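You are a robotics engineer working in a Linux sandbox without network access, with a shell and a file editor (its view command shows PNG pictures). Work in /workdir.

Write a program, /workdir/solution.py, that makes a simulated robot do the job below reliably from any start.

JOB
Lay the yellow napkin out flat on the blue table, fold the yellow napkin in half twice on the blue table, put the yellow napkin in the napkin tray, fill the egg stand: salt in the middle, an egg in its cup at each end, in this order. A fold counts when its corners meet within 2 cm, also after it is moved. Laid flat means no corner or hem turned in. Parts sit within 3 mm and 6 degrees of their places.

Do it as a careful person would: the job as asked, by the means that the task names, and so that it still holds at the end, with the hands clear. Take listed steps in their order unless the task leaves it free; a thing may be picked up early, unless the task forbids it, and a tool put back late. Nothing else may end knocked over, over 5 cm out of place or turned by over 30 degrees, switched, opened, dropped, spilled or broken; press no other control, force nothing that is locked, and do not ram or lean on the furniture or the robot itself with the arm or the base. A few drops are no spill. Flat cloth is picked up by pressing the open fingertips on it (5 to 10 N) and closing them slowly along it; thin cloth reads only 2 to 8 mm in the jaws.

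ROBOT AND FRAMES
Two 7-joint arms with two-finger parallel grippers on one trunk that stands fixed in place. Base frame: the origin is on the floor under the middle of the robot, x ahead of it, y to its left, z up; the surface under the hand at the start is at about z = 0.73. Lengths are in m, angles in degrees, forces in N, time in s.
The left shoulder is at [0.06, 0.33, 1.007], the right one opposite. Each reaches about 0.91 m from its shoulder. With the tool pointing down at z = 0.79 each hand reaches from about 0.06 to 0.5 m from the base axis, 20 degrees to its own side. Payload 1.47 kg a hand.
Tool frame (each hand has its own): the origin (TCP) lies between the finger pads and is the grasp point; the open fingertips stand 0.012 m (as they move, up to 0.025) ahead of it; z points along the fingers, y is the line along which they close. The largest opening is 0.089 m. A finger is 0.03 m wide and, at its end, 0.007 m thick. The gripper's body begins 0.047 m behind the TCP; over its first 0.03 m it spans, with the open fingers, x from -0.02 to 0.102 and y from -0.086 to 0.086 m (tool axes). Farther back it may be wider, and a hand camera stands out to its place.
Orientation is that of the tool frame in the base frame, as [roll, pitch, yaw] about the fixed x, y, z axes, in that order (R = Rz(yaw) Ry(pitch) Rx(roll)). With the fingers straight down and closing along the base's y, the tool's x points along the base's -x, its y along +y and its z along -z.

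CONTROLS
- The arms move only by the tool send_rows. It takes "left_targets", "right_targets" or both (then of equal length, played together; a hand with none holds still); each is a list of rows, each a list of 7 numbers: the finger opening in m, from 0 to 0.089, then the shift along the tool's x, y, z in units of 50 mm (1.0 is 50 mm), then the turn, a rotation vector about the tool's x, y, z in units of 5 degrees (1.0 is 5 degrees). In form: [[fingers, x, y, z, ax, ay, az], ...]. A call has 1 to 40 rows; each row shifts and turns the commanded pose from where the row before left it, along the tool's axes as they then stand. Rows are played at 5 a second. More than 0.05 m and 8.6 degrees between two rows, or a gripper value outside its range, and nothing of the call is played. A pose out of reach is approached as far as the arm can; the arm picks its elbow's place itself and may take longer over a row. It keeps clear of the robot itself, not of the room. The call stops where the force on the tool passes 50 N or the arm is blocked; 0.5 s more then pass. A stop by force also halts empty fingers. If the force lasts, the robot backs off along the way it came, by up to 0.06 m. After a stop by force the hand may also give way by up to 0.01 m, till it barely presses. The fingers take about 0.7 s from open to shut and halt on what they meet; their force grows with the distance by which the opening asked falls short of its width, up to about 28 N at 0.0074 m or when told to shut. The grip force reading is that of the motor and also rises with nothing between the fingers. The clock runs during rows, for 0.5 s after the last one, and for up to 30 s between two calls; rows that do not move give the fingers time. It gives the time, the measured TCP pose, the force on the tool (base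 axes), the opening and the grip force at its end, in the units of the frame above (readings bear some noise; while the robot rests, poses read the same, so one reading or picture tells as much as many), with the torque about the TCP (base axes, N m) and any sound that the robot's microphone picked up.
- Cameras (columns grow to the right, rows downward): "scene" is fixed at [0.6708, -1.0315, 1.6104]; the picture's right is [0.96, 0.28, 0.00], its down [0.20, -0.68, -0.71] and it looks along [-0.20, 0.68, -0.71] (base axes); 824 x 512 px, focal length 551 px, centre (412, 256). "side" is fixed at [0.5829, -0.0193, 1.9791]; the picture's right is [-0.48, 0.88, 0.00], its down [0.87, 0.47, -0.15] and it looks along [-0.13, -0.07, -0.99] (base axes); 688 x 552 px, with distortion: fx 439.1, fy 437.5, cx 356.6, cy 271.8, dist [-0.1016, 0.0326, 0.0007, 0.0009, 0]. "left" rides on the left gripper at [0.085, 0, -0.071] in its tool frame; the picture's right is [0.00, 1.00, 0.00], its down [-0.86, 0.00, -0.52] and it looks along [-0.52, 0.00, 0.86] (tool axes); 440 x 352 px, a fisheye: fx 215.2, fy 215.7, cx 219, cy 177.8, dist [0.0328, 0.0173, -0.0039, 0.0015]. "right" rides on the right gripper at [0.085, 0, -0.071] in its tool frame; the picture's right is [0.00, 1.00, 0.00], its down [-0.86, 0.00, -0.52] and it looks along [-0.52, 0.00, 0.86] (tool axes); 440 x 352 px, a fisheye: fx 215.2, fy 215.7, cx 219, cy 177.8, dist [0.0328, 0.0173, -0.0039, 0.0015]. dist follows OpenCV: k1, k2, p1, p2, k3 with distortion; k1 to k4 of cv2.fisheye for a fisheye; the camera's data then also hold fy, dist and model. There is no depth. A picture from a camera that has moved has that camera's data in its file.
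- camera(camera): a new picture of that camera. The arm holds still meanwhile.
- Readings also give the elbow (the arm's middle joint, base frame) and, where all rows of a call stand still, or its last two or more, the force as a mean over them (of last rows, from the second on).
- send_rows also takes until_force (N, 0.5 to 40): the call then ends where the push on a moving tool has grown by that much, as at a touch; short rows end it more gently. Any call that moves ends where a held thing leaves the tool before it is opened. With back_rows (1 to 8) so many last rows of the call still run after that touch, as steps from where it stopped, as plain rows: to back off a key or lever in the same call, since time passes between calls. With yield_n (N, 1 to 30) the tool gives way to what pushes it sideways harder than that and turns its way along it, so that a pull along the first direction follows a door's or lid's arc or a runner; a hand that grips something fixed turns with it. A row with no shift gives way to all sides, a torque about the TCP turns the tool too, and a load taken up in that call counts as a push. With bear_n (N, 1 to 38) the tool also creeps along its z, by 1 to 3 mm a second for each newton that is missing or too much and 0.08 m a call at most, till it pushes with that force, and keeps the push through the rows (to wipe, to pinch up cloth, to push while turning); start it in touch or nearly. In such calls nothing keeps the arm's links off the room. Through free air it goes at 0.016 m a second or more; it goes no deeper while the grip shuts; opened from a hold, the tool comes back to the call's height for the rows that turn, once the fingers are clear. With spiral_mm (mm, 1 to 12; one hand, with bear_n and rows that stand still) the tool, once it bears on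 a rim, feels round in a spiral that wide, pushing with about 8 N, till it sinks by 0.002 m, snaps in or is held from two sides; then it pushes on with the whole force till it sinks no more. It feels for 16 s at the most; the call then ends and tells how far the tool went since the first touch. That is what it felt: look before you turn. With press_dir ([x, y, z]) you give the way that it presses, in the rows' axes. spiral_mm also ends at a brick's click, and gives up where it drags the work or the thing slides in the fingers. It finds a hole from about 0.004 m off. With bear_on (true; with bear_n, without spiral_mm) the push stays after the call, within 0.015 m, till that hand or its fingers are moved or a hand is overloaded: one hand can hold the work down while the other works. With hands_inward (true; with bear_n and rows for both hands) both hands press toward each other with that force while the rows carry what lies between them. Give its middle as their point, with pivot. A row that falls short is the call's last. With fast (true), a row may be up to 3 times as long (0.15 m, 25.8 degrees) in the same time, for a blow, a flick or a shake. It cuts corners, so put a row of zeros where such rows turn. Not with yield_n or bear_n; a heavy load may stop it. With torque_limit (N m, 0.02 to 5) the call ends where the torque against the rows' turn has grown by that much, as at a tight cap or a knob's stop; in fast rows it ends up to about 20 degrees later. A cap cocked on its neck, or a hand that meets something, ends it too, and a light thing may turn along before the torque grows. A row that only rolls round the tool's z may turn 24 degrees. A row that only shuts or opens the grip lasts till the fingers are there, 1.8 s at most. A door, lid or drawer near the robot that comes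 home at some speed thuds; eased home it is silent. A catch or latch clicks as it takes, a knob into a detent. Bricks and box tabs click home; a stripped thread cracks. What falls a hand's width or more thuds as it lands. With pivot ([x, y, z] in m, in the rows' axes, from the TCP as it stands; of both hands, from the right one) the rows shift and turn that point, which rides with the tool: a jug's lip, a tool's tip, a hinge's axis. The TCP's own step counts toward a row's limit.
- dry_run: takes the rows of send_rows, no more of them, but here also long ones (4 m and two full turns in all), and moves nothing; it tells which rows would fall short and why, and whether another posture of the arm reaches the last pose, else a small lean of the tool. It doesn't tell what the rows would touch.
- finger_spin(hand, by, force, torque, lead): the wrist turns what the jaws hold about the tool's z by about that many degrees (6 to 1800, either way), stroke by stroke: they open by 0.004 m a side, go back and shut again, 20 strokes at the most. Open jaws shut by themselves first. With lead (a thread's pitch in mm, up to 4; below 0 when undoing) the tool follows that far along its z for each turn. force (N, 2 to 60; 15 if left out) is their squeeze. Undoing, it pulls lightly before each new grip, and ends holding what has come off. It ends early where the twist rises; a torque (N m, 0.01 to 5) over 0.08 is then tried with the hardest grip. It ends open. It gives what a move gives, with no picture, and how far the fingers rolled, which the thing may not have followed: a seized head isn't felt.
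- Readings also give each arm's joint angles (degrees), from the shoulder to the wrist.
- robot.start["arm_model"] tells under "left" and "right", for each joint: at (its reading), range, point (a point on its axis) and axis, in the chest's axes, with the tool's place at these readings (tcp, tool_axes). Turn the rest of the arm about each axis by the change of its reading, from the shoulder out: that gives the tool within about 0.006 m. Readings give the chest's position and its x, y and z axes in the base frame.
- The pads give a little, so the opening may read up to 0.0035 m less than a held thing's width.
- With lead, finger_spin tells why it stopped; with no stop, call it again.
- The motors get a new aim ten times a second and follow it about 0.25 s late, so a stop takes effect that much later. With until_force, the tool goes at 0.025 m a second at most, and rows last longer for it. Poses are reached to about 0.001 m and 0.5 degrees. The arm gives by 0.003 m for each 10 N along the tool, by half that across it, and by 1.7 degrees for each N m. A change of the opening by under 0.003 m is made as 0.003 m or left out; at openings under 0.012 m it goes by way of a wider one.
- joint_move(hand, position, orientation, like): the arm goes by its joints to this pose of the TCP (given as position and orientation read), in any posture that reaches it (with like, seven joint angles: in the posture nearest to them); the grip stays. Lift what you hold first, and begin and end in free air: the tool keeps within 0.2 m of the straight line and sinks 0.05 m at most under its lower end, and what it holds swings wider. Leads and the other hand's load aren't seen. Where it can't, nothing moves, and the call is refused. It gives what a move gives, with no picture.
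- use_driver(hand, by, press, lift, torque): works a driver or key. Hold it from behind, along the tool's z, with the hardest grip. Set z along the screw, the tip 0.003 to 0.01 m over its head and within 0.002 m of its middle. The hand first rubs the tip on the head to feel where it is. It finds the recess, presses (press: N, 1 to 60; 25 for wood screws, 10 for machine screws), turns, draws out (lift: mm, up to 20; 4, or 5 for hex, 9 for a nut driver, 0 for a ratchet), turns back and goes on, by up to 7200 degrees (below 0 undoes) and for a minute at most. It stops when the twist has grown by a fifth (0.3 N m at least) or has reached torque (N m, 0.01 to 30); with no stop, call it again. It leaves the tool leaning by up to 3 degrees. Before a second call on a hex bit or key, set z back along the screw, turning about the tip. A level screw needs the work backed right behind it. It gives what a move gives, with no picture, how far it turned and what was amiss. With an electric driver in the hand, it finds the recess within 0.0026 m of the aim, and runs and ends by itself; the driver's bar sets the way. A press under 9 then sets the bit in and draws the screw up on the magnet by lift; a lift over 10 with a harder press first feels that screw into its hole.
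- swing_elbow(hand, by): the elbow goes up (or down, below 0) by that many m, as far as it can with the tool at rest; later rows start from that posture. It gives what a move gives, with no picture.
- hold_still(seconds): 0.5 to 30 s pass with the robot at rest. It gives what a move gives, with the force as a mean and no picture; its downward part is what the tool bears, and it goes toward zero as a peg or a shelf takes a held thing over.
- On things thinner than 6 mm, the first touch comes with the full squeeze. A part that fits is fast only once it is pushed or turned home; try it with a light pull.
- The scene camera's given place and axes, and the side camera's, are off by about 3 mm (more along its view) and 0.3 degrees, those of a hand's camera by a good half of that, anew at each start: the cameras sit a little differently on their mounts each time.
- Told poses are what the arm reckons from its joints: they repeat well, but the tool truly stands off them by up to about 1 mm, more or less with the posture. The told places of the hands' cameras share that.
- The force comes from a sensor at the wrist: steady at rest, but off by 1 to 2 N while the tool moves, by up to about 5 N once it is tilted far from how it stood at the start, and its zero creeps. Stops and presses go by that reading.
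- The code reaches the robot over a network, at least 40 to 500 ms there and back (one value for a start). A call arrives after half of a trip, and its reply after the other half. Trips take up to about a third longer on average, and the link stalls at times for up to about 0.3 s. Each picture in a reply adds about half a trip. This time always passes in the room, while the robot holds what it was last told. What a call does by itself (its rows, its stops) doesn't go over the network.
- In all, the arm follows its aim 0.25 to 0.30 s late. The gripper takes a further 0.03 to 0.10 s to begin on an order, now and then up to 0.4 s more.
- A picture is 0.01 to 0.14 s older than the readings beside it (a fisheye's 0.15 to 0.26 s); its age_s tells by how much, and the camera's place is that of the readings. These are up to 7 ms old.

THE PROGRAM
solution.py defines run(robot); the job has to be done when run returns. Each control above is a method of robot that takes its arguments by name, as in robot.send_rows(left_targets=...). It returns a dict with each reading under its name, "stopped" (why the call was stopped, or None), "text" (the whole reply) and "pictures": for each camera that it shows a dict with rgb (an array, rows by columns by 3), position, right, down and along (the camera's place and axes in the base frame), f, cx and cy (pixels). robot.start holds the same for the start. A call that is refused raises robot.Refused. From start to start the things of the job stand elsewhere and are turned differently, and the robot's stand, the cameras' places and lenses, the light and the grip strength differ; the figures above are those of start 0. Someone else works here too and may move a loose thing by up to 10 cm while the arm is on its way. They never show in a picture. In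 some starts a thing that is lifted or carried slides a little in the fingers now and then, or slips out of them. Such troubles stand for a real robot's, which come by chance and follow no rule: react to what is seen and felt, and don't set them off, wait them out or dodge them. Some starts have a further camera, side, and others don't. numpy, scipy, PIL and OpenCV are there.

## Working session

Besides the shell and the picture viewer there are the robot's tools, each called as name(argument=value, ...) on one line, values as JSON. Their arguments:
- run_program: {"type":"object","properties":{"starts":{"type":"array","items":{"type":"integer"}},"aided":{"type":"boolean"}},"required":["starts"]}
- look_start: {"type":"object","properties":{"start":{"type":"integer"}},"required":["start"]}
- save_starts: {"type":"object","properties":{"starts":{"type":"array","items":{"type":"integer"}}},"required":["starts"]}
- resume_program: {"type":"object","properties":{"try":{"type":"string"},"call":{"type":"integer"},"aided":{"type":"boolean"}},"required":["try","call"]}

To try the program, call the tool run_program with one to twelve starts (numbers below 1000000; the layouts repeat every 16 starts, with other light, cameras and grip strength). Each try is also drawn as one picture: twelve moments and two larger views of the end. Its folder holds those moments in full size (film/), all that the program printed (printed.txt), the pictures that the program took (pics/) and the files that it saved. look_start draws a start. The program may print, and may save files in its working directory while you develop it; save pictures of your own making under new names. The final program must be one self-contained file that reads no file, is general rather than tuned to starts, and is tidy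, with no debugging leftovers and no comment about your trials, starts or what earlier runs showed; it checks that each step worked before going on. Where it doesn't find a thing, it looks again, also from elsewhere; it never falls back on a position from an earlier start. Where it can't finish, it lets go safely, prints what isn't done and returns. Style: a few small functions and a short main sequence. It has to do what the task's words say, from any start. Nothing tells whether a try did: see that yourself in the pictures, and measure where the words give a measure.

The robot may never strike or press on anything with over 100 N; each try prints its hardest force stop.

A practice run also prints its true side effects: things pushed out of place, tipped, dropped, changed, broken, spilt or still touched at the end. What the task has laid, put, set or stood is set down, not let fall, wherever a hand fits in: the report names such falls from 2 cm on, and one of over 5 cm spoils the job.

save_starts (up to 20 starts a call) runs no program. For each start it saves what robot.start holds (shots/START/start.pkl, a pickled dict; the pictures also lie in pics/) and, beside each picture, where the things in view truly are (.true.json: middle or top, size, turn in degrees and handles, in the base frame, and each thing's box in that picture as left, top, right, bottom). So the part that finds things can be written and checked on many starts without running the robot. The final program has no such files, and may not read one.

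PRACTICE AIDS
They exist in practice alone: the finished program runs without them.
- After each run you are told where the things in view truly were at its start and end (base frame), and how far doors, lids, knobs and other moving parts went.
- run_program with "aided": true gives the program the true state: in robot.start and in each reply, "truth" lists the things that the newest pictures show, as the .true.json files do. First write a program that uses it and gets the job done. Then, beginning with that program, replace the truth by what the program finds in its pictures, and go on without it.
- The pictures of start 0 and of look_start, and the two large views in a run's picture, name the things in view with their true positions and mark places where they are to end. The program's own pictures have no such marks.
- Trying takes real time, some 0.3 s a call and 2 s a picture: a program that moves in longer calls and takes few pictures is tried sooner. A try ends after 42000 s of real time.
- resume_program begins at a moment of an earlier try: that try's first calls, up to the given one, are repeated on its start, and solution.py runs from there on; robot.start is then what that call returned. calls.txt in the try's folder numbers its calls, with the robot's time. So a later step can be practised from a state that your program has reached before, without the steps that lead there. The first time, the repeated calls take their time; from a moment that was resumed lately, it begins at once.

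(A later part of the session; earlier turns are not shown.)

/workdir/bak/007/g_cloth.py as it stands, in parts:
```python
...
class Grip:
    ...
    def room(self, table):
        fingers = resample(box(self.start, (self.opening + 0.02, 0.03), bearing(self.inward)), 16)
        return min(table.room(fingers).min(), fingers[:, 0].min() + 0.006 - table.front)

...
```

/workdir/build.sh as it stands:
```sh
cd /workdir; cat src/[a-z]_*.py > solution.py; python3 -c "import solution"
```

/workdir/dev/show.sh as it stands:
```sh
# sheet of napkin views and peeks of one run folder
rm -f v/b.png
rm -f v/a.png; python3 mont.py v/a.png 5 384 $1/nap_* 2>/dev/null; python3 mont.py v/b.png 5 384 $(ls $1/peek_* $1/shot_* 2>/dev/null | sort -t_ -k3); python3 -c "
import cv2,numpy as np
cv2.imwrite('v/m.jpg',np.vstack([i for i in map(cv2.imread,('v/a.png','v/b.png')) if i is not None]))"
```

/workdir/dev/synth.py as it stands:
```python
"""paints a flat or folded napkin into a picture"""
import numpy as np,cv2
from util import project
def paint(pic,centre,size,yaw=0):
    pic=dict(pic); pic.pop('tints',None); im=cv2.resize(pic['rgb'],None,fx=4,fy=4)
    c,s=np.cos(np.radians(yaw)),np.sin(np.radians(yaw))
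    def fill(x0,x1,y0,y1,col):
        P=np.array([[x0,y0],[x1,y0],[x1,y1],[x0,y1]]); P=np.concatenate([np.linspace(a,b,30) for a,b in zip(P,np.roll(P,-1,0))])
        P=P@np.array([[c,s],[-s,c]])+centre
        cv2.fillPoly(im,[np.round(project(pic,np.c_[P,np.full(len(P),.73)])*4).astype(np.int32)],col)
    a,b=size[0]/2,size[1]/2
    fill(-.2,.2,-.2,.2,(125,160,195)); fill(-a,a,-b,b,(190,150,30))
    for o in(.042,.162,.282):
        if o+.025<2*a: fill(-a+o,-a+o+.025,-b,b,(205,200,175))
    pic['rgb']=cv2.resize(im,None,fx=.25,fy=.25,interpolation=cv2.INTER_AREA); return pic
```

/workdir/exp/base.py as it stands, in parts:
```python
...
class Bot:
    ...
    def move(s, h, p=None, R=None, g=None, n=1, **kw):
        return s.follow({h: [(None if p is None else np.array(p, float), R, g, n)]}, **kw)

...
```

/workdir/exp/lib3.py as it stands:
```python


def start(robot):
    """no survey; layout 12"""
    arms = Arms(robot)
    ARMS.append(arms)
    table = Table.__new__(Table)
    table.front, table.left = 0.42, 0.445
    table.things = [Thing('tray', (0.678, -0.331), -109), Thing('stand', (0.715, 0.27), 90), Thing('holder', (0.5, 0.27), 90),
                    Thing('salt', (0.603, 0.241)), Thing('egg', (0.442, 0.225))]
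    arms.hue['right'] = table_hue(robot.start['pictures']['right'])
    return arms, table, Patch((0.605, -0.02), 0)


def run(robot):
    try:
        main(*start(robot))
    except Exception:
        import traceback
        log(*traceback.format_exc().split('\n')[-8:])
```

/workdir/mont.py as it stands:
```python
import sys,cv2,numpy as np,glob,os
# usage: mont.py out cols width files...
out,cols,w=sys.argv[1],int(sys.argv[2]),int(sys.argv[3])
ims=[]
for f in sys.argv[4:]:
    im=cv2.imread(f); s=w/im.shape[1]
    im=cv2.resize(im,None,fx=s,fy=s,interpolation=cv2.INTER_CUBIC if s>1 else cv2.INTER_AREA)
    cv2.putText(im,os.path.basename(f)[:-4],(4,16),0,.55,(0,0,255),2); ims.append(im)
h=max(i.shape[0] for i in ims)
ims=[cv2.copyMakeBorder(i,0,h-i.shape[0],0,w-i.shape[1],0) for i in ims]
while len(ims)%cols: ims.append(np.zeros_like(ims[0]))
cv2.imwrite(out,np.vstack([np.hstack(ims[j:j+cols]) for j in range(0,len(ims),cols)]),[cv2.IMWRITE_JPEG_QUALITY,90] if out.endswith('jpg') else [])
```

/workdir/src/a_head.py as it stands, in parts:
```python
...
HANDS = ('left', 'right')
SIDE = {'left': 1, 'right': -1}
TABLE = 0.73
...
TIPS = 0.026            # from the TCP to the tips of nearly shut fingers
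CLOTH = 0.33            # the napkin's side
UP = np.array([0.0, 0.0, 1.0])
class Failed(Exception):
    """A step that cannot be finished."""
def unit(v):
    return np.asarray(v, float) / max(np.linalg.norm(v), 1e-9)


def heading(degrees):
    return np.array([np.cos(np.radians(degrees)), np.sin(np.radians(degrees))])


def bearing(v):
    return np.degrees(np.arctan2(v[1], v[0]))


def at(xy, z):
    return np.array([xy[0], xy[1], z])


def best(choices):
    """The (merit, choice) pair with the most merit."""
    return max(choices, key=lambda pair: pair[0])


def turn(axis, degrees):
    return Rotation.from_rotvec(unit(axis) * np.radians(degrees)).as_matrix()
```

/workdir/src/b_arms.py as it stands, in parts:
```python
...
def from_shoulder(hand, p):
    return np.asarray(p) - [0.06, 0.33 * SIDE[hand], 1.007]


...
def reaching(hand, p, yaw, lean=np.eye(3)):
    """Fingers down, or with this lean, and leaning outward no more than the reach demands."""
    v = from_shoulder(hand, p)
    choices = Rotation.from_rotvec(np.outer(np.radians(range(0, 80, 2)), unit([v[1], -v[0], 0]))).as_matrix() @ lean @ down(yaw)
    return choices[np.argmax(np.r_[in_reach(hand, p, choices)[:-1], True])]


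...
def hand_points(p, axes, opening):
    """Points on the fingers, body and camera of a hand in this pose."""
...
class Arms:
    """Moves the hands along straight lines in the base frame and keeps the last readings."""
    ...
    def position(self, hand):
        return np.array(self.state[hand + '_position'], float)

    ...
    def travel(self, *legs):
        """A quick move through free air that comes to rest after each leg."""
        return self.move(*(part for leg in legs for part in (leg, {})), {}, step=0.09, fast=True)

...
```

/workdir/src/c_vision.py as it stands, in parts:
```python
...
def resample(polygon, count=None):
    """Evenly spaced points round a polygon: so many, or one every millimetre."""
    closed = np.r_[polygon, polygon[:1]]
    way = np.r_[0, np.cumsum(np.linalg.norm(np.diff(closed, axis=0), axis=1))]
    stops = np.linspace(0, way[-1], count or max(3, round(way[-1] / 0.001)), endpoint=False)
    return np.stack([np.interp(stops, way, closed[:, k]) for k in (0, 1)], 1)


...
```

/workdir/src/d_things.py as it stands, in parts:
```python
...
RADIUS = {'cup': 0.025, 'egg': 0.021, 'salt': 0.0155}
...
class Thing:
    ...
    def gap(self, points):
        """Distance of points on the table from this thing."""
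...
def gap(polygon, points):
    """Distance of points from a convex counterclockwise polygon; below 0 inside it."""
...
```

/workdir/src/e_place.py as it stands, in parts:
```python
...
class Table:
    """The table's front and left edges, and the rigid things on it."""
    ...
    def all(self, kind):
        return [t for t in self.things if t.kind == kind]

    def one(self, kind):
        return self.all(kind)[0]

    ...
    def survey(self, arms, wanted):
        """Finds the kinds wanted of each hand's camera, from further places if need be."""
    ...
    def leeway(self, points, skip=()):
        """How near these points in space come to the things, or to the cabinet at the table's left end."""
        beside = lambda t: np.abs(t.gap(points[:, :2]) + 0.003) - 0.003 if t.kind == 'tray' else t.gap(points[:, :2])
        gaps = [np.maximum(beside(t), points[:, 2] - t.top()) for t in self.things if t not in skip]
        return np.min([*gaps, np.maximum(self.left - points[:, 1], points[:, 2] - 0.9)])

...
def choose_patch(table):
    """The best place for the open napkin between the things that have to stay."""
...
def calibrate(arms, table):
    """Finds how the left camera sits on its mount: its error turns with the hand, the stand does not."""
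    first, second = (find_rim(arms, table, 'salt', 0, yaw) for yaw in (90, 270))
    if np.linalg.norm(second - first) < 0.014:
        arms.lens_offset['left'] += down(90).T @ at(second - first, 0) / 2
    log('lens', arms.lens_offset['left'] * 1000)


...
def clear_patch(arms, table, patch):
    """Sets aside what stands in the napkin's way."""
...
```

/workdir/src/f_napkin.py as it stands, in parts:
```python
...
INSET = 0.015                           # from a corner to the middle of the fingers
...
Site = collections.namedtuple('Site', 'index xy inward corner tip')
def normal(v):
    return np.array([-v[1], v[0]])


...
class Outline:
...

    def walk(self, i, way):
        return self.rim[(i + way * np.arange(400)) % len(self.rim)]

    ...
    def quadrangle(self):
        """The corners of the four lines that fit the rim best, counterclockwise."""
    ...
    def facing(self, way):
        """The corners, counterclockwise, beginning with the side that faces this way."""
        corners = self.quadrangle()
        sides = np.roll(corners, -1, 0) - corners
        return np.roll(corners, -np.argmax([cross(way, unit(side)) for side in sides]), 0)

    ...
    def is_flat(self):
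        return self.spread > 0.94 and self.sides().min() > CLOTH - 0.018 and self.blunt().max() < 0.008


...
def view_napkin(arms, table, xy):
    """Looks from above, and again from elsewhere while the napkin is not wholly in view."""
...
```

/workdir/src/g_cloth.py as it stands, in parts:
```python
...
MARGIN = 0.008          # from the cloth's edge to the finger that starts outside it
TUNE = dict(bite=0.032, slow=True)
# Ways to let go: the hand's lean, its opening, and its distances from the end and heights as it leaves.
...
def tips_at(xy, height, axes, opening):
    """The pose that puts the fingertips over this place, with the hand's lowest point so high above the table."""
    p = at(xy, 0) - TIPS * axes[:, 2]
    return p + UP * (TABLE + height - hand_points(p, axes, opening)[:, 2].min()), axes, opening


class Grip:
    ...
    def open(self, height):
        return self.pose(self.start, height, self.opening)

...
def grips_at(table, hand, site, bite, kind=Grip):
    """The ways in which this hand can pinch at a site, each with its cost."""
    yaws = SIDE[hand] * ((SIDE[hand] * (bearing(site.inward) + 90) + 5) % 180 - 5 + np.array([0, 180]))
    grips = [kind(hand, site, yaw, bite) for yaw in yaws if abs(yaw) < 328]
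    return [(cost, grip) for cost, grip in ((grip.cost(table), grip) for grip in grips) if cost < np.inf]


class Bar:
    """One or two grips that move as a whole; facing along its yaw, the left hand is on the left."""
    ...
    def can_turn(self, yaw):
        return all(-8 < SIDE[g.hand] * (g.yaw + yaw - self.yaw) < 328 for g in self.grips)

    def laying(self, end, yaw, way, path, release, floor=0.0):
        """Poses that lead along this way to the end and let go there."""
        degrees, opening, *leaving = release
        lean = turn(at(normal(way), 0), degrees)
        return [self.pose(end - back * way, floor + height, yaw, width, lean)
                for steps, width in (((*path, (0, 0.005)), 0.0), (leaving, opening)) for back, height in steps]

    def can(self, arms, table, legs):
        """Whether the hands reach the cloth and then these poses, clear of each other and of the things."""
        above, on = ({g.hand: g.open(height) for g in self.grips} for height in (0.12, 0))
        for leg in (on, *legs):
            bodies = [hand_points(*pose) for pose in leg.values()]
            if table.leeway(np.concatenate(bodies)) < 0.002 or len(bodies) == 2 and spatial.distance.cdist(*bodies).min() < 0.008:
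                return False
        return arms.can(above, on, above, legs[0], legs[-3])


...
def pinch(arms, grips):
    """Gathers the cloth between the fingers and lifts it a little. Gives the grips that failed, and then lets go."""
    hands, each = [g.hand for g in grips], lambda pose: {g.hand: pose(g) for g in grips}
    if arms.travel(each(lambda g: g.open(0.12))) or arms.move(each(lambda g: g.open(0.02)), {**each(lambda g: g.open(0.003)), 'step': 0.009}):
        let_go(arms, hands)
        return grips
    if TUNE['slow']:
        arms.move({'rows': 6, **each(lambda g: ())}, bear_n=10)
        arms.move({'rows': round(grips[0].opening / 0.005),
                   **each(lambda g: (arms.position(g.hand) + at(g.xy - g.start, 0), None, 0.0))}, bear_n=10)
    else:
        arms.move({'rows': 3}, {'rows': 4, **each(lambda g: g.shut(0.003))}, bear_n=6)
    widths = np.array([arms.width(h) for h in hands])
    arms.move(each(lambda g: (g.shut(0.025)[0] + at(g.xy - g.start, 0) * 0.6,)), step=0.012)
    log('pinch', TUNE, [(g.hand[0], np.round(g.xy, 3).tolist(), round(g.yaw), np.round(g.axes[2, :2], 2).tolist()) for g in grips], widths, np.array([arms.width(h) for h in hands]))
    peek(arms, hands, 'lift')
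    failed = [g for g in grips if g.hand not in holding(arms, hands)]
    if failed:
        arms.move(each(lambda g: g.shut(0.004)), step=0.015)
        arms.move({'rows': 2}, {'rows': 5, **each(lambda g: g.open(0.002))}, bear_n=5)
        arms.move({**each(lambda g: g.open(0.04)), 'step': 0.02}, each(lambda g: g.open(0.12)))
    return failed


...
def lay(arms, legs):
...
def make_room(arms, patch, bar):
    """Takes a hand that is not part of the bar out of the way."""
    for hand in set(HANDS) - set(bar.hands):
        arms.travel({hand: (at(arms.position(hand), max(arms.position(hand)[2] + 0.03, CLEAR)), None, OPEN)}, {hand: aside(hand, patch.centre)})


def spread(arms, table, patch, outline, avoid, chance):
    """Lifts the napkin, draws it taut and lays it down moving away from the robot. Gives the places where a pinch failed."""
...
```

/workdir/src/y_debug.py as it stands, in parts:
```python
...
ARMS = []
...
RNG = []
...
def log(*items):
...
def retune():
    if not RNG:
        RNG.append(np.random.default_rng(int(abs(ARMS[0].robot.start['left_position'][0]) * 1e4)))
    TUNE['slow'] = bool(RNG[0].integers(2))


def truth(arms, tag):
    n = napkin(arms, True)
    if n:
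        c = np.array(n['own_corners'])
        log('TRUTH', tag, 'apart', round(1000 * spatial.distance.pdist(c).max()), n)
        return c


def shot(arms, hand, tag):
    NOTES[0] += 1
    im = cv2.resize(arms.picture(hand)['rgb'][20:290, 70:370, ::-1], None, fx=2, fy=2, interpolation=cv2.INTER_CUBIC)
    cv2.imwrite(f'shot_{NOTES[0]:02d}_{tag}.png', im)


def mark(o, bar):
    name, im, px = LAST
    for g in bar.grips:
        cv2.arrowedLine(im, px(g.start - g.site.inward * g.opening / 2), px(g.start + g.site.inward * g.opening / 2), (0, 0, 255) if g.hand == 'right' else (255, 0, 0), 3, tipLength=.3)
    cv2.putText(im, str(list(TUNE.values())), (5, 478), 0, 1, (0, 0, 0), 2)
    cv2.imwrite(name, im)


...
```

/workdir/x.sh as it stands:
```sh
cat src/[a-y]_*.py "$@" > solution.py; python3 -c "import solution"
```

View /workdir/v/a.png

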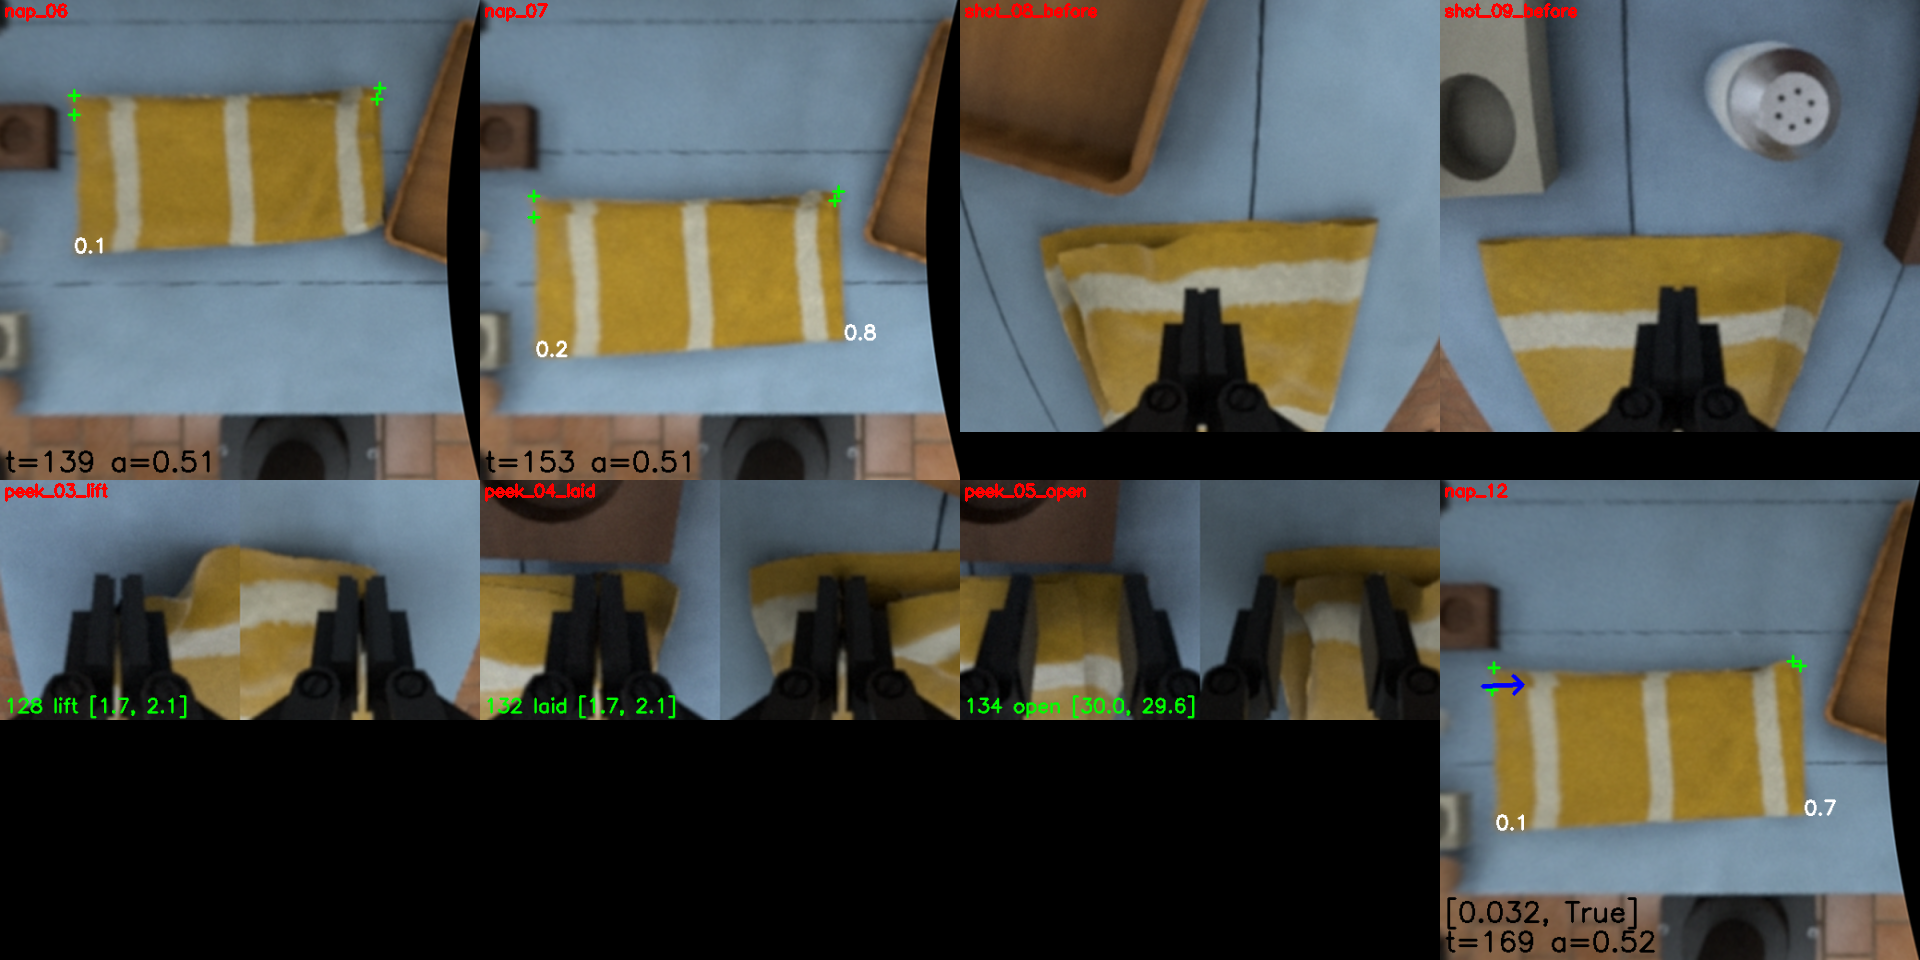

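```bash
cd /workdir && cp -r src bak/030 && cat > src/h_fold.py <<'E'


# ---------------------------------------------------------------- sliding, folding and stowing

LOOSEN = 0, 0.04, (-0.017, 0.004), (-0.015, 0.012), (-0.015, 0.04), (-0.015, 0.11)
TILTED = 25, 0.035, (-0.012, 0.004), (-0.015, 0.012), (-0.02, 0.04), (-0.02, 0.11)
SHUT = 0.012            # the opening of fingers that press on the cloth


def swept(corners, goal, spin, bow=np.zeros(2)):
    """The places that these points pass as their middle goes to the goal, bowing aside, and they turn about it."""
    middle = corners.mean(0)
    return np.array([middle + share * (goal - middle) + np.sin(np.pi * share) * bow + (corners - middle) @ turn(UP, share * spin)[:2, :2].T
                     for share in np.linspace(0, 1, 7)])


def slide(arms, table, outline, way, goal, spins):
    """Presses the napkin with both hands, brings its middle to the goal and turns it by one of the spins; gives that spin."""
    corners = a, b, c, d = outline.facing(-way)
    shift = (goal - corners.mean(0)) @ way
    for spin in spins:
        def clearance(bow):
            rims = np.concatenate([resample(stage, 60) for stage in swept(corners, goal, spin, bow)])
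            return min(0.012, table.room(rims).min(), rims[:, 0].min() - table.front) - 0.05 * np.linalg.norm(bow)
        stages = swept(corners, goal, spin, max(np.mgrid[-0.09:0.04:0.03, -0.04:0.05:0.02].reshape(2, -1).T, key=clearance))
        depths = (0.4, 0.6)[::int(np.sign(spin))] if abs(spin) > 30 else (0.7 if shift > 0 else 0.2,) * 2
        weights = {h: np.array([(1 - depth) * side, (1 - depth) * (1 - side), depth * (1 - side), depth * side])
                   for h, depth, side in zip(HANDS, depths, (0.88, 0.12))}

        def pose(stage, height):
            spots = {h: weights[h] @ stages[stage] for h in HANDS}
            return {h: tips_at(xy, height, reaching(h, at(xy, TABLE + TIPS + height), 180 * SIDE[h] + spin * (stage / 6 - 0.5)), SHUT) for h, xy in spots.items()}
        path = [pose(stage, 0) for stage in range(7)]
        if all(is_clear(table, leg) for leg in path) and arms.can(pose(0, 0.12), *path[::2]):
            log('SLIDE', spin, goal - corners.mean(0))
            if not (arms.travel(pose(0, 0.12)) or arms.move(pose(0, 0.02), {**pose(0, 0.004), 'step': 0.009})):
                arms.move({'rows': 6, **{h: () for h in HANDS}}, bear_n=4)
                sunk = {h: UP * (arms.position(h)[2] - path[0][h][0][2]) for h in HANDS}
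                arms.move(*({h: (p + sunk[h], axes) for h, (p, axes, _) in leg.items()} for leg in path[1:]), step=0.015, bear_n=4)
            arms.move({'step': 0.015, **{h: (arms.position(h) + UP * 0.03,) for h in HANDS}}, {h: (arms.position(h) + UP * 0.11,) for h in HANDS})
            truth(arms, 'slid')
            return spin
    raise Failed('there is no room to slide the napkin')


def near_ends(outline, a, b, insets):
    """Two sites on the rim, these distances from the ends of the side from a to b."""
    along = unit(b - a)
    return [Site(0, outline.nearest(xy), normal(along), 1.0, 1.0) for xy in (a + insets[0] * along, b - insets[1] * along)]


def fold(arms, table, outline, way, insets, weights):
    """Takes the near side by both ends and lays it on the far side. The weights tell which end has to meet best."""
    (a, b, c, d), bite = outline.facing(-way), TUNE['fold_bite']
    sites, targets = near_ends(outline, a, b, insets), [s.xy for s in near_ends(outline, c, d, insets[::-1])][::-1]
    yaw = bearing(targets[0] - targets[1]) - 90
    pairs = itertools.product(*(grips_at(table, h, site, bite) for h, site in zip(HANDS, sites)))
    for (_, g), (_, h) in sorted(pairs, key=lambda pair: sum(cost - 0.0005 * abs(grip.yaw) for cost, grip in pair)):
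        bar = Bar([g, h])
        end = weights @ (targets - np.outer((1, -1), heading(yaw + 90)) * bar.span / 2) - (bite - 0.006) * heading(yaw)
        length = np.linalg.norm(end - bar.middle)
        path = (0.75 * length, 0.07), (0.5 * length, 0.115), (0.25 * length, 0.08), (0.015, 0.03)
        legs = bar.laying(end, yaw, unit(end - bar.middle), path, TILTED if TUNE['tilted'] else LOOSEN)
        if bar.can_turn(yaw) and bar.can(arms, table, legs):
            mark(outline, bar)
            log('FOLD', TUNE, 'end', end, 'yaw', yaw, 'span', bar.span, 'targets', np.array(targets), 'sites', np.array([s.xy for s in sites]))
            truth(arms, 'before')
            if pinch(arms, bar.grips):
                return False
            truth(arms, 'lifted')
            lay(arms, legs)
            truth(arms, 'released')
            return True
    raise Failed('there is no room to fold the napkin')


def stow(arms, table, patch, outline, closed):
    """Lifts the folded napkin by the corner from which all its layers hang, and trails it down across the tray."""
    corners, bite = outline.quadrangle(), TUNE['stow_bite']
    corner = corners[np.argmax(corners @ closed)]
    site = Site(0, outline.nearest(corner), unit(corners.mean(0) - corner), 1.0, 1.0)
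    tray, half = table.one('tray'), CLOTH / 4 * np.sqrt(2)
    hang = 2 * half - bite
    path = (hang + 0.09, hang + 0.04), (hang + 0.02, hang - 0.005), (hang - 0.04, hang - 0.045), (0.04, 0.035)
    ways = sorted((heading(tray.yaw + 45 + 90 * k) for k in range(4)), key=lambda way: np.linalg.norm(from_shoulder('right', at(tray.xy + way * half, 1))))
    for way, (_, grip) in itertools.product(ways, grips_at(table, 'right', site, bite)):
        bar = Bar([grip], bearing(-site.inward))
        yaw = bar.yaw + (bearing(way) - bar.yaw + 180) % 360 - 180
        legs = bar.laying(tray.xy + way * (half - bite), yaw, way, path, LOOSEN, 0.008)
        if bar.can_turn(yaw) and bar.can(arms, table, legs):
            mark(outline, bar)
            log('STOW', TUNE, 'way', way, 'tray', tray.xy, tray.yaw, 'turn', yaw - bar.yaw)
            make_room(arms, patch, bar)
            truth(arms, 'before')
            if pinch(arms, [grip]):
                return False
            arms.move(bar.pose(0.7 * bar.middle + 0.3 * outline.middle, 0.08, bar.yaw), bar.pose(outline.middle, hang + 0.05, bar.yaw), step=0.025)
            truth(arms, 'up')
            arms.move(legs[0], {'rows': 2}, step=0.025)
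            truth(arms, 'carried')
            shot(arms, 'right', 'carried')
            lay(arms, legs)
            truth(arms, 'stowed')
            return True
    raise Failed('there is no room to lay the napkin in the tray')
E
python3 - <<'E'
import re
p='/workdir/src/g_cloth.py'; s=open(p).read()
s=s.replace('''        for leg in (on, *legs):
            bodies = [hand_points(*pose) for pose in leg.values()]
            if table.leeway(np.concatenate(bodies)) < 0.002 or len(bodies) == 2 and spatial.distance.cdist(*bodies).min() < 0.008:
                return False
        return arms.can(above, on, above, legs[0], legs[-3])
''','''        return all(is_clear(table, leg) for leg in (on, *legs)) and arms.can(above, on, above, legs[0], legs[-3])


def is_clear(table, poses):
    """Whether hands in these poses are clear of the things and of each other."""
    bodies = [hand_points(*pose) for pose in poses.values()]
    return table.leeway(np.concatenate(bodies)) > 0.002 and (len(bodies) == 1 or spatial.distance.cdist(*bodies).min() > 0.008)
''')
s=s.replace("TUNE = dict(bite=0.032, slow=True)","TUNE = dict(bite=0.032, slow=True, fold_bite=0.03, tilted=False, stow_bite=0.04)")
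s=s.replace("log('pinch', TUNE, [","log('pinch', TUNE['slow'], [")
open(p,'w').write(s)
p='/workdir/src/f_napkin.py'; s=open(p).read()
s=s.replace('''    def walk(self, i, way):''','''    def nearest(self, xy):
        return self.rim[np.linalg.norm(self.rim - xy, axis=1).argmin()]

    def walk(self, i, way):''')
open(p,'w').write(s)
p='/workdir/src/y_debug.py'; s=open(p).read()
s=s.replace("    TUNE['slow'] = bool(RNG[0].integers(2))\n","    TUNE.update(fold_bite=float(RNG[0].choice([0.024, 0.032])), tilted=bool(RNG[0].integers(2)), stow_bite=float(RNG[0].choice([0.035, 0.05])))\n")
open(p,'w').write(s)
E
cat > src/z_main.py <<'E'


def run(robot):
    arms = Arms(robot)
    ARMS.append(arms)
    try:
        table = Table(arms)
        patch = choose_patch(table)
        log('PATCH', patch.centre, patch.yaw, 'front', table.front, 'tray', table.one('tray').xy, table.one('tray').yaw)
        if any(t.kind in RADIUS and t.foot == TABLE and gap(patch.corners, t.xy) < 0.06 for t in table.things):
            calibrate(arms, table)
            clear_patch(arms, table, patch)
        avoid, rng = [], np.random.default_rng(0)
        for attempt in range(9):
            outline = view_napkin(arms, table, patch.centre)
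            if outline.is_flat() or attempt > 4 and outline.spread > 0.93:
                break
            if attempt == 8:
                return
            failed = spread(arms, table, patch, outline, avoid, lambda: rng.uniform(0, 0.2))
            avoid = avoid + failed if failed else []
        a, b, c, d = corners = outline.facing(-patch.away)
        skew = bearing(a + d - b - c) - 90 - patch.yaw
        if corners[:, 0].min() < table.front + 0.014 or np.linalg.norm(corners.mean(0) - patch.centre) > 0.03 or abs(skew) > 10:
            slide(arms, table, outline, patch.away, patch.centre, [-skew, 0])
            outline = view_napkin(arms, table, patch.centre)

        def twice(step):
            nonlocal outline
            for attempt in range(2):
                done = step()
                outline = view_napkin(arms, table, patch.centre)
                if done:
                    return done
            raise Failed('twice')
        retune()
        twice(lambda: fold(arms, table, outline, patch.away, (INSET, INSET), np.array([0.5, 0.5])))
        spin = twice(lambda: slide(arms, table, outline, patch.away, patch.centre, (75, -75, 60, -60, 50, -50)))
        side = int(np.sign(spin))
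        way = heading(patch.yaw + spin - 90 * side)
        retune()
        twice(lambda: fold(arms, table, outline, way, (0.028, INSET)[::side], np.array([1.0, 0.0][::side])))
        table.survey(arms, {'right': ['tray']})
        for attempt in range(2):
            done = stow(arms, table, patch, outline, -way - side * normal(way))
            outline = view_napkin(arms, table, table.one('tray').xy if done else patch.centre)
            if done:
                break
    except Exception:
        import traceback
        log(*traceback.format_exc().split('\n')[-6:])
E
sh build.sh; cat dev/t_paint.py
```

```text
"""runs solution.run offline; napkin views are painted rectangles: args 'x,y,dx,dy' ..."""
import sys,os,time,glob
sys.path[:0]=['/workdir','/workdir/dev']
os.makedirs('/tmp/fk',exist_ok=True); os.chdir('/tmp/fk'); os.system('rm -f /tmp/fk/*')
from fake import Fake
from util import load
from synth import paint
import solution as S
base=load('/workdir/dev/rp/pics/001_right.png'); base['hue']=S.table_hue(base)
R=[list(map(float,a.split(','))) for a in sys.argv[1:]]
def picture(self,hand):
    r=R.pop(0) if len(R)>1 else R[0]
    p=paint(paint(base,(.6,-.02),(0.001,0.001)),r[:2],r[2:4],r[4] if len(r)>4 else 0)
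    self.state['pictures']={hand:p}
    return p
S.Arms.picture=picture; S.peek=S.shot=S.truth=lambda *a:0
S.run(Fake(0,[]))
os.system("grep -v joints log.txt | sed 's/own=.*//' | cut -c1-250 | tail -40")
```

```bash
cd /workdir && cat > exp/e30.py <<'E'


def main(arms, table, patch):
    outline = view_napkin(arms, table, patch.centre)
    slide(arms, table, outline, patch.away, patch.centre + 0.01, [5, 0])
    fold(arms, table, outline, patch.away, (INSET, INSET), np.array([0.5, 0.5]))
    outline = view_napkin(arms, table, patch.centre)
    spin = slide(arms, table, outline, patch.away, patch.centre, (75, -75, 60, -60, 50, -50))
    outline = view_napkin(arms, table, patch.centre)
    side = int(np.sign(spin))
    way = heading(patch.yaw + spin - 90 * side)
    fold(arms, table, outline, way, (0.028, INSET)[::side], np.array([1.0, 0.0][::side]))
    outline = view_napkin(arms, table, patch.centre)
    stow(arms, table, patch, outline, -way - side * normal(way))
E
sh x.sh exp/lib3.py exp/e30.py && python3 dev/t_paint.py .605,-.02,.33,.33 .6875,-.02,.165,.33 .605,-.02,.165,.33,75 .685,-.04,.165,.165,75; python3 mont.py v/a.png 4 400 /tmp/fk/nap_*
```

```text
   4.0 view 1 1.001 [0.331, 0.33, 0.331, 0.33] [1.0, 2.0, 2.0, 2.0] 
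   4.0 SLIDE 5 [0.01, 0.0095]
  12.8 FOLD {'bite': 0.032, 'slow': True, 'fold_bite': 0.03, 'tilted': False, 'stow_bite': 0.04} end [0.7456, -0.0198] yaw 0.087 span 0.301 targets [[0.7693, 0.131], [0.7698, -0.1704]] sites [[0.44, 0.1314], [0.44, -0.1699]]
  21.6 pinch True [('l', [0.47, 0.131], 270, [0.0, 0.0]), ('r', [0.47, -0.17], -270, [0.0, 0.0])] [0.002, 0.002] [0.002, 0.002]
  30.4 view 2 0.500 [0.33, 0.165, 0.331, 0.165] [2.0, 1.0, 2.0, 2.0] 
  30.4 SLIDE 75 [-0.0825, -0.0005]
  44.8 view 3 0.500 [0.33, 0.165, 0.33, 0.165] [2.0, 2.0, 2.0, 2.0] 
  44.8 FOLD {'bite': 0.032, 'slow': True, 'fold_bite': 0.03, 'tilted': False, 'stow_bite': 0.04} end [0.7391, -0.0623] yaw -14.942 span 0.122 targets [[0.778, -0.0094], [0.7465, -0.1275]] sites [[0.4593, 0.0759], [0.4276, -0.0423]]
  53.4 pinch True [('l', [0.488, 0.068], 255, [0.0, 0.0]), ('r', [0.457, -0.05], -285, [0.0, 0.0])] [0.002, 0.002] [0.002, 0.002]
  62.4 view 4 0.249 [0.164, 0.165, 0.165, 0.165] [2.0, 1.0, 2.0, 2.0] 
  62.4 STOW {'bite': 0.032, 'slow': True, 'fold_bite': 0.03, 'tilted': False, 'stow_bite': 0.04} way [-0.8988, -0.4384] tray [0.678, -0.331] -109 turn -4.152
  74.4 pinch True [('r', [0.62, -0.077], -60, [0.0, 0.0])] [0.002] [0.002]
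```

View /workdir/v/a.png

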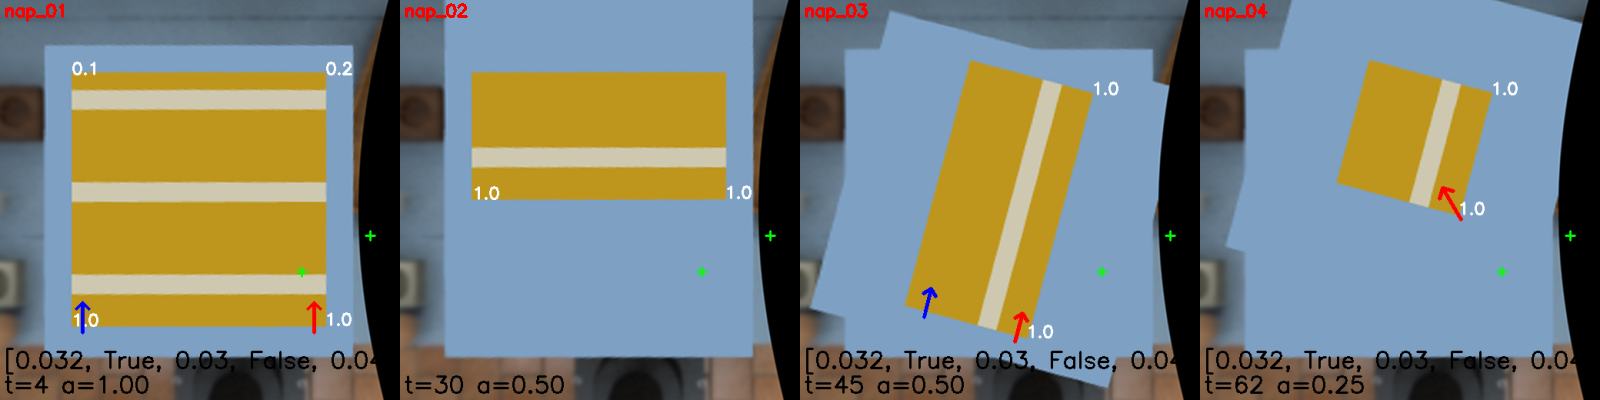

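```bash
cd /workdir && python3 - <<'E'
p='/workdir/src/h_fold.py'; s=open(p).read()
s=s.replace('''def slide(arms, table, outline, way, goal, spins):
    """Presses the napkin with both hands, brings its middle to the goal and turns it by one of the spins; gives that spin."""
    corners = a, b, c, d = outline.facing(-way)
    shift = (goal - corners.mean(0)) @ way
    for spin in spins:
''','''def slide(arms, table, outline, way, centre, spins):
    """Presses the napkin with both hands, brings it to this centre and turns it by one of the spins; gives that spin."""
    corners = outline.facing(-way)
    shift = (centre - corners.mean(0)) @ way
    for spin in spins:
        goal = centre + (max(0, table.front + 0.02 - swept(corners, centre, spin)[-1, :, 0].min()), 0)

''')
open(p,'w').write(s)
E
cat > exp/e30.py <<'E'


def main(arms, table, patch):
    outline = view_napkin(arms, table, patch.centre)
    slide(arms, table, outline, patch.away, patch.centre, [-1])
    outline = view_napkin(arms, table, patch.centre)
    fold(arms, table, outline, patch.away, (INSET, INSET), np.array([0.5, 0.5]))
    outline = view_napkin(arms, table, patch.centre)
    spin = slide(arms, table, outline, patch.away, patch.centre, (75, -75, 60, -60, 50, -50))
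    outline = view_napkin(arms, table, patch.centre)
    side = int(np.sign(spin))
    way = heading(patch.yaw + spin - 90 * side)
    fold(arms, table, outline, way, (0.028, INSET)[::side], np.array([1.0, 0.0][::side]))
    outline = view_napkin(arms, table, patch.centre)
    stow(arms, table, patch, outline, -way - side * normal(way))
    view_napkin(arms, table, table.one('tray').xy)
E
sh x.sh exp/lib3.py exp/e30.py && python3 dev/t_paint.py .605,-.02,.33,.33 .605,-.02,.33,.33 .6875,-.02,.165,.33 .605,-.02,.165,.33,75 .685,-.04,.165,.165,75 | cut -c1-100
```

```text
   4.0 view 1 1.001 [0.331, 0.33, 0.331, 0.33] [1.0, 2.0, 2.0, 2.0] 
   4.0 SLIDE -1 [0.0029, -0.0005]
  15.2 view 2 1.001 [0.331, 0.33, 0.331, 0.33] [1.0, 2.0, 2.0, 2.0] 
  15.2 FOLD {'bite': 0.032, 'slow': True, 'fold_bite': 0.03, 'tilted': False, 'stow_bite': 0.04} end
  23.8 pinch True [('l', [0.47, 0.131], 270, [0.0, 0.0]), ('r', [0.47, -0.17], -270, [0.0, 0.0])] [0
  32.6 view 3 0.500 [0.33, 0.165, 0.331, 0.165] [2.0, 1.0, 2.0, 2.0] 
  32.6 SLIDE 75 [-0.0665, -0.0005]
  47.0 view 4 0.500 [0.33, 0.165, 0.33, 0.165] [2.0, 2.0, 2.0, 2.0] 
  47.0 FOLD {'bite': 0.032, 'slow': True, 'fold_bite': 0.03, 'tilted': False, 'stow_bite': 0.04} end
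  55.6 pinch True [('l', [0.488, 0.068], 255, [0.0, 0.0]), ('r', [0.457, -0.05], -285, [0.0, 0.0])] 
  64.6 view 5 0.249 [0.164, 0.165, 0.165, 0.165] [2.0, 1.0, 2.0, 2.0] 
  64.6 STOW {'bite': 0.032, 'slow': True, 'fold_bite': 0.03, 'tilted': False, 'stow_bite': 0.04} way
  76.6 pinch True [('r', [0.62, -0.077], -60, [0.0, 0.0])] [0.002] [0.002]
  92.6 view 6 0.168 [0.243, 0.133, 0.117, 0.167] [79.0, 1.0, 1.0, 0.0] 
  94.6 view 7 0.249 [0.164, 0.165, 0.165, 0.165] [2.0, 1.0, 2.0, 1.0] 
```

resume_program(try="014_start12", call=61, aided=true)

```text
start 12: the program ran to its end; ended at 212 s after 92 calls; force stops 0; side effects: none; picture: runs/030_start12/film.png
truly, at the start (base frame, m): yellow napkin middle [0.696, -0.058, 0.748], its own corners [[0.765, -0.05, 0.731], [0.751, -0.138, 0.738], [0.677, -0.128, 0.738], [0.694, 0.047, 0.731]], 20% lying open; blue table top [0.701, -0.065, 0.73], turned -90.0 degrees; tray top [0.678, -0.331, 0.736], turned -109.0 degrees; egg cup middle [0.597, 0.397, 0.753], turned 177.0 degrees; boiled egg middle [0.516, 0.381, 0.758], turned -133.0 degrees; egg cup middle [0.755, 0.12, 0.753], turned 128.0 degrees; boiled egg middle [0.442, 0.225, 0.758], turned -25.0 degrees; salt shaker middle [0.603, 0.241, 0.76], turned 26.0 degrees; pulp egg holder middle [0.5, 0.27, 0.74], turned -90.0 degrees; napkin tray middle [0.678, -0.331, 0.744], turned -109.0 degrees
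truly, at the end (base frame, m): yellow napkin middle [0.678, -0.315, 0.74], its own corners [[0.761, -0.261, 0.755], [0.758, -0.236, 0.741], [0.763, -0.238, 0.744], [0.774, -0.263, 0.738]], 27% lying open; blue table top [0.701, -0.065, 0.73], turned -90.0 degrees; tray top [0.678, -0.331, 0.736], turned -109.0 degrees; egg cup middle [0.597, 0.397, 0.753], turned 177.0 degrees; boiled egg middle [0.516, 0.381, 0.758], turned -133.0 degrees; egg cup middle [0.616, 0.319, 0.753], turned 98.0 degrees; boiled egg middle [0.442, 0.225, 0.758], turned -25.0 degrees; salt shaker middle [0.603, 0.241, 0.76], turned 26.0 degrees; napkin tray middle [0.678, -0.331, 0.744], turned -109.0 degrees; terrace window handle middle [0.925, -0.378, 1.349], turned to 0.0 degrees (shut 0.0, open 90.0)
truly, parts that move: terrace window handle turns from 0 (shut) to 90 (open) degrees: 0 at the start, 0 to 0 on the way, 0 at the end
```

```bash
cd /workdir; grep -v -E 'joints|UNW' runs/030_start12/log.txt | cut -c1-300; sh dev/show.sh runs/030_start12
```

```text
 106.9 view 1 1.000 [0.332, 0.323, 0.325, 0.338] [8.0, 2.0, 4.0, 4.0] own=[[0.75, 0.144, 0.742], [0.752, -0.188, 0.738], [0.428, -0.199, 0.736], [0.422, 0.13, 0.731]] top=0.753 open=0.94
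 106.9 SLIDE -1 [0.0269, 0.0037]
 117.6 TRUTH slid apart 470 own=[[0.777, 0.145, 0.742], [0.774, -0.187, 0.738], [0.449, -0.192, 0.736], [0.45, 0.137, 0.731]] top=0.748 open=0.94
 120.6 view 2 0.999 [0.329, 0.326, 0.332, 0.333] [8.0, 1.0, 0.0, 3.0] own=[[0.777, 0.145, 0.742], [0.774, -0.187, 0.738], [0.449, -0.192, 0.736], [0.45, 0.137, 0.731]] top=0.748 open=0.94
 120.6 FOLD {'bite': 0.032, 'slow': True, 'fold_bite': 0.03, 'tilted': False, 'stow_bite': 0.04} end [0.755, -0.0206] yaw 0.015 span 0.299 targets [[0.779, 0.1313], [0.7791, -0.1724]] sites [[0.4451, 0.128], [0.4475, -0.1706]]
 120.6 TRUTH before apart 470 own=[[0.777, 0.145, 0.742], [0.774, -0.187, 0.738], [0.449, -0.192, 0.736], [0.45, 0.137, 0.731]] top=0.748 open=0.94
 130.7 pinch True [('l', [0.475, 0.128], 271, [0.0, 0.0]), ('r', [0.477, -0.17], -269, [0.0, 0.0])] [0.0017, 0.0021] [0.0017, 0.0021]
 130.7 TRUTH lifted apart 438 own=[[0.775, 0.145, 0.742], [0.77, -0.188, 0.739], [0.488, -0.185, 0.76], [0.487, 0.135, 0.763]] top=0.766 open=0.86
 135.0 TRUTH laid apart 334 own=[[0.776, 0.144, 0.742], [0.773, -0.19, 0.735], [0.754, -0.182, 0.743], [0.754, 0.135, 0.749]] top=0.755 open=0.47
 139.3 TRUTH released apart 334 own=[[0.777, 0.144, 0.741], [0.773, -0.19, 0.737], [0.773, -0.184, 0.738], [0.767, 0.138, 0.735]] top=0.755 open=0.49
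 141.8 view 6 0.503 [0.16, 0.339, 0.171, 0.329] [13.0, 4.0, 3.0, 4.0] own=[[0.777, 0.144, 0.741], [0.773, -0.19, 0.737], [0.773, -0.184, 0.738], [0.767, 0.138, 0.735]] top=0.755 open=0.49
 141.8 SLIDE 75 [-0.0742, 0.0002]
 154.9 TRUTH slid apart 332 own=[[0.492, 0.104, 0.739], [0.809, 0.005, 0.737], [0.804, 0.009, 0.739], [0.491, 0.09, 0.734]] top=0.746 open=0.49
 157.6 view 7 0.507 [0.329, 0.163, 0.337, 0.169] [1.0, 6.0, 3.0, 1.0] own=[[0.492, 0.104, 0.739], [0.809, 0.005, 0.737], [0.804, 0.009, 0.739], [0.491, 0.09, 0.734]] top=0.746 open=0.49
 157.6 FOLD {'bite': 0.032, 'slow': True, 'fold_bite': 0.03, 'tilted': False, 'stow_bite': 0.04} end [0.7631, -0.0698] yaw -16.407 span 0.124 targets [[0.8036, -0.0171], [0.77, -0.1313]] sites [[0.4814, 0.0821], [0.4467, -0.037]]
 157.6 TRUTH before apart 332 own=[[0.492, 0.104, 0.739], [0.809, 0.005, 0.737], [0.804, 0.009, 0.739], [0.491, 0.09, 0.734]] top=0.746 open=0.49
 168.1 pinch True [('l', [0.51, 0.074], 255, [0.0, 0.0]), ('r', [0.476, -0.045], -285, [0.0, 0.0])] [0.0021, 0.0063] [0.0021, 0.0021]
 168.1 TRUTH lifted apart 293 own=[[0.524, 0.089, 0.743], [0.805, 0.007, 0.736], [0.799, 0.01, 0.738], [0.523, 0.08, 0.758]] top=0.764 open=0.45
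 172.4 TRUTH laid apart 37 own=[[0.787, 0.004, 0.734], [0.808, 0.011, 0.731], [0.803, 0.015, 0.734], [0.779, -0.002, 0.749]] top=0.753 open=0.25
 176.6 TRUTH released apart 26 own=[[0.797, 0.002, 0.748], [0.808, 0.011, 0.731], [0.803, 0.015, 0.734], [0.812, -0.009, 0.731]] top=0.75 open=0.26
 179.3 view 11 0.260 [0.164, 0.171, 0.17, 0.17] [1.0, 6.0, 13.0, 1.0] own=[[0.797, 0.002, 0.748], [0.808, 0.011, 0.731], [0.803, 0.015, 0.734], [0.812, -0.009, 0.731]] top=0.75 open=0.26
 179.3 STOW {'bite': 0.032, 'slow': True, 'fold_bite': 0.03, 'tilted': False, 'stow_bite': 0.04} way [-0.8988, -0.4384] tray [0.678, -0.331] -109 turn -3.933
 181.8 TRUTH before apart 26 own=[[0.797, 0.002, 0.748], [0.808, 0.011, 0.731], [0.803, 0.015, 0.734], [0.812, -0.009, 0.731]] top=0.75 open=0.26
 193.2 pinch True [('r', [0.645, -0.086], -60, [0.0, 0.0])] [0.0044] [0.0027]
 196.1 TRUTH up apart 37 own=[[0.703, -0.018, 0.792], [0.67, -0.023, 0.777], [0.672, -0.023, 0.776], [0.692, -0.034, 0.781]] top=0.991 open=0.08
 199.4 TRUTH carried apart 36 own=[[0.861, -0.226, 0.795], [0.833, -0.232, 0.773], [0.835, -0.233, 0.774], [0.858, -0.244, 0.784]] top=0.994 open=0.09
 203.9 TRUTH laid apart 32 own=[[0.76, -0.261, 0.755], [0.757, -0.236, 0.74], [0.762, -0.238, 0.744], [0.774, -0.263, 0.738]] top=0.76 open=0.25
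 207.6 TRUTH stowed apart 32 own=[[0.761, -0.261, 0.755], [0.758, -0.236, 0.741], [0.763, -0.238, 0.744], [0.774, -0.263, 0.738]] top=0.758 open=0.27
 210.8 view 16 0.290 [0.173, 0.198, 0.174, 0.174] [11.0, 9.0, 3.0, 1.0] own=[[0.761, -0.261, 0.755], [0.758, -0.236, 0.741], [0.763, -0.238, 0.744], [0.774, -0.263, 0.738]] top=0.758 open=0.27
```

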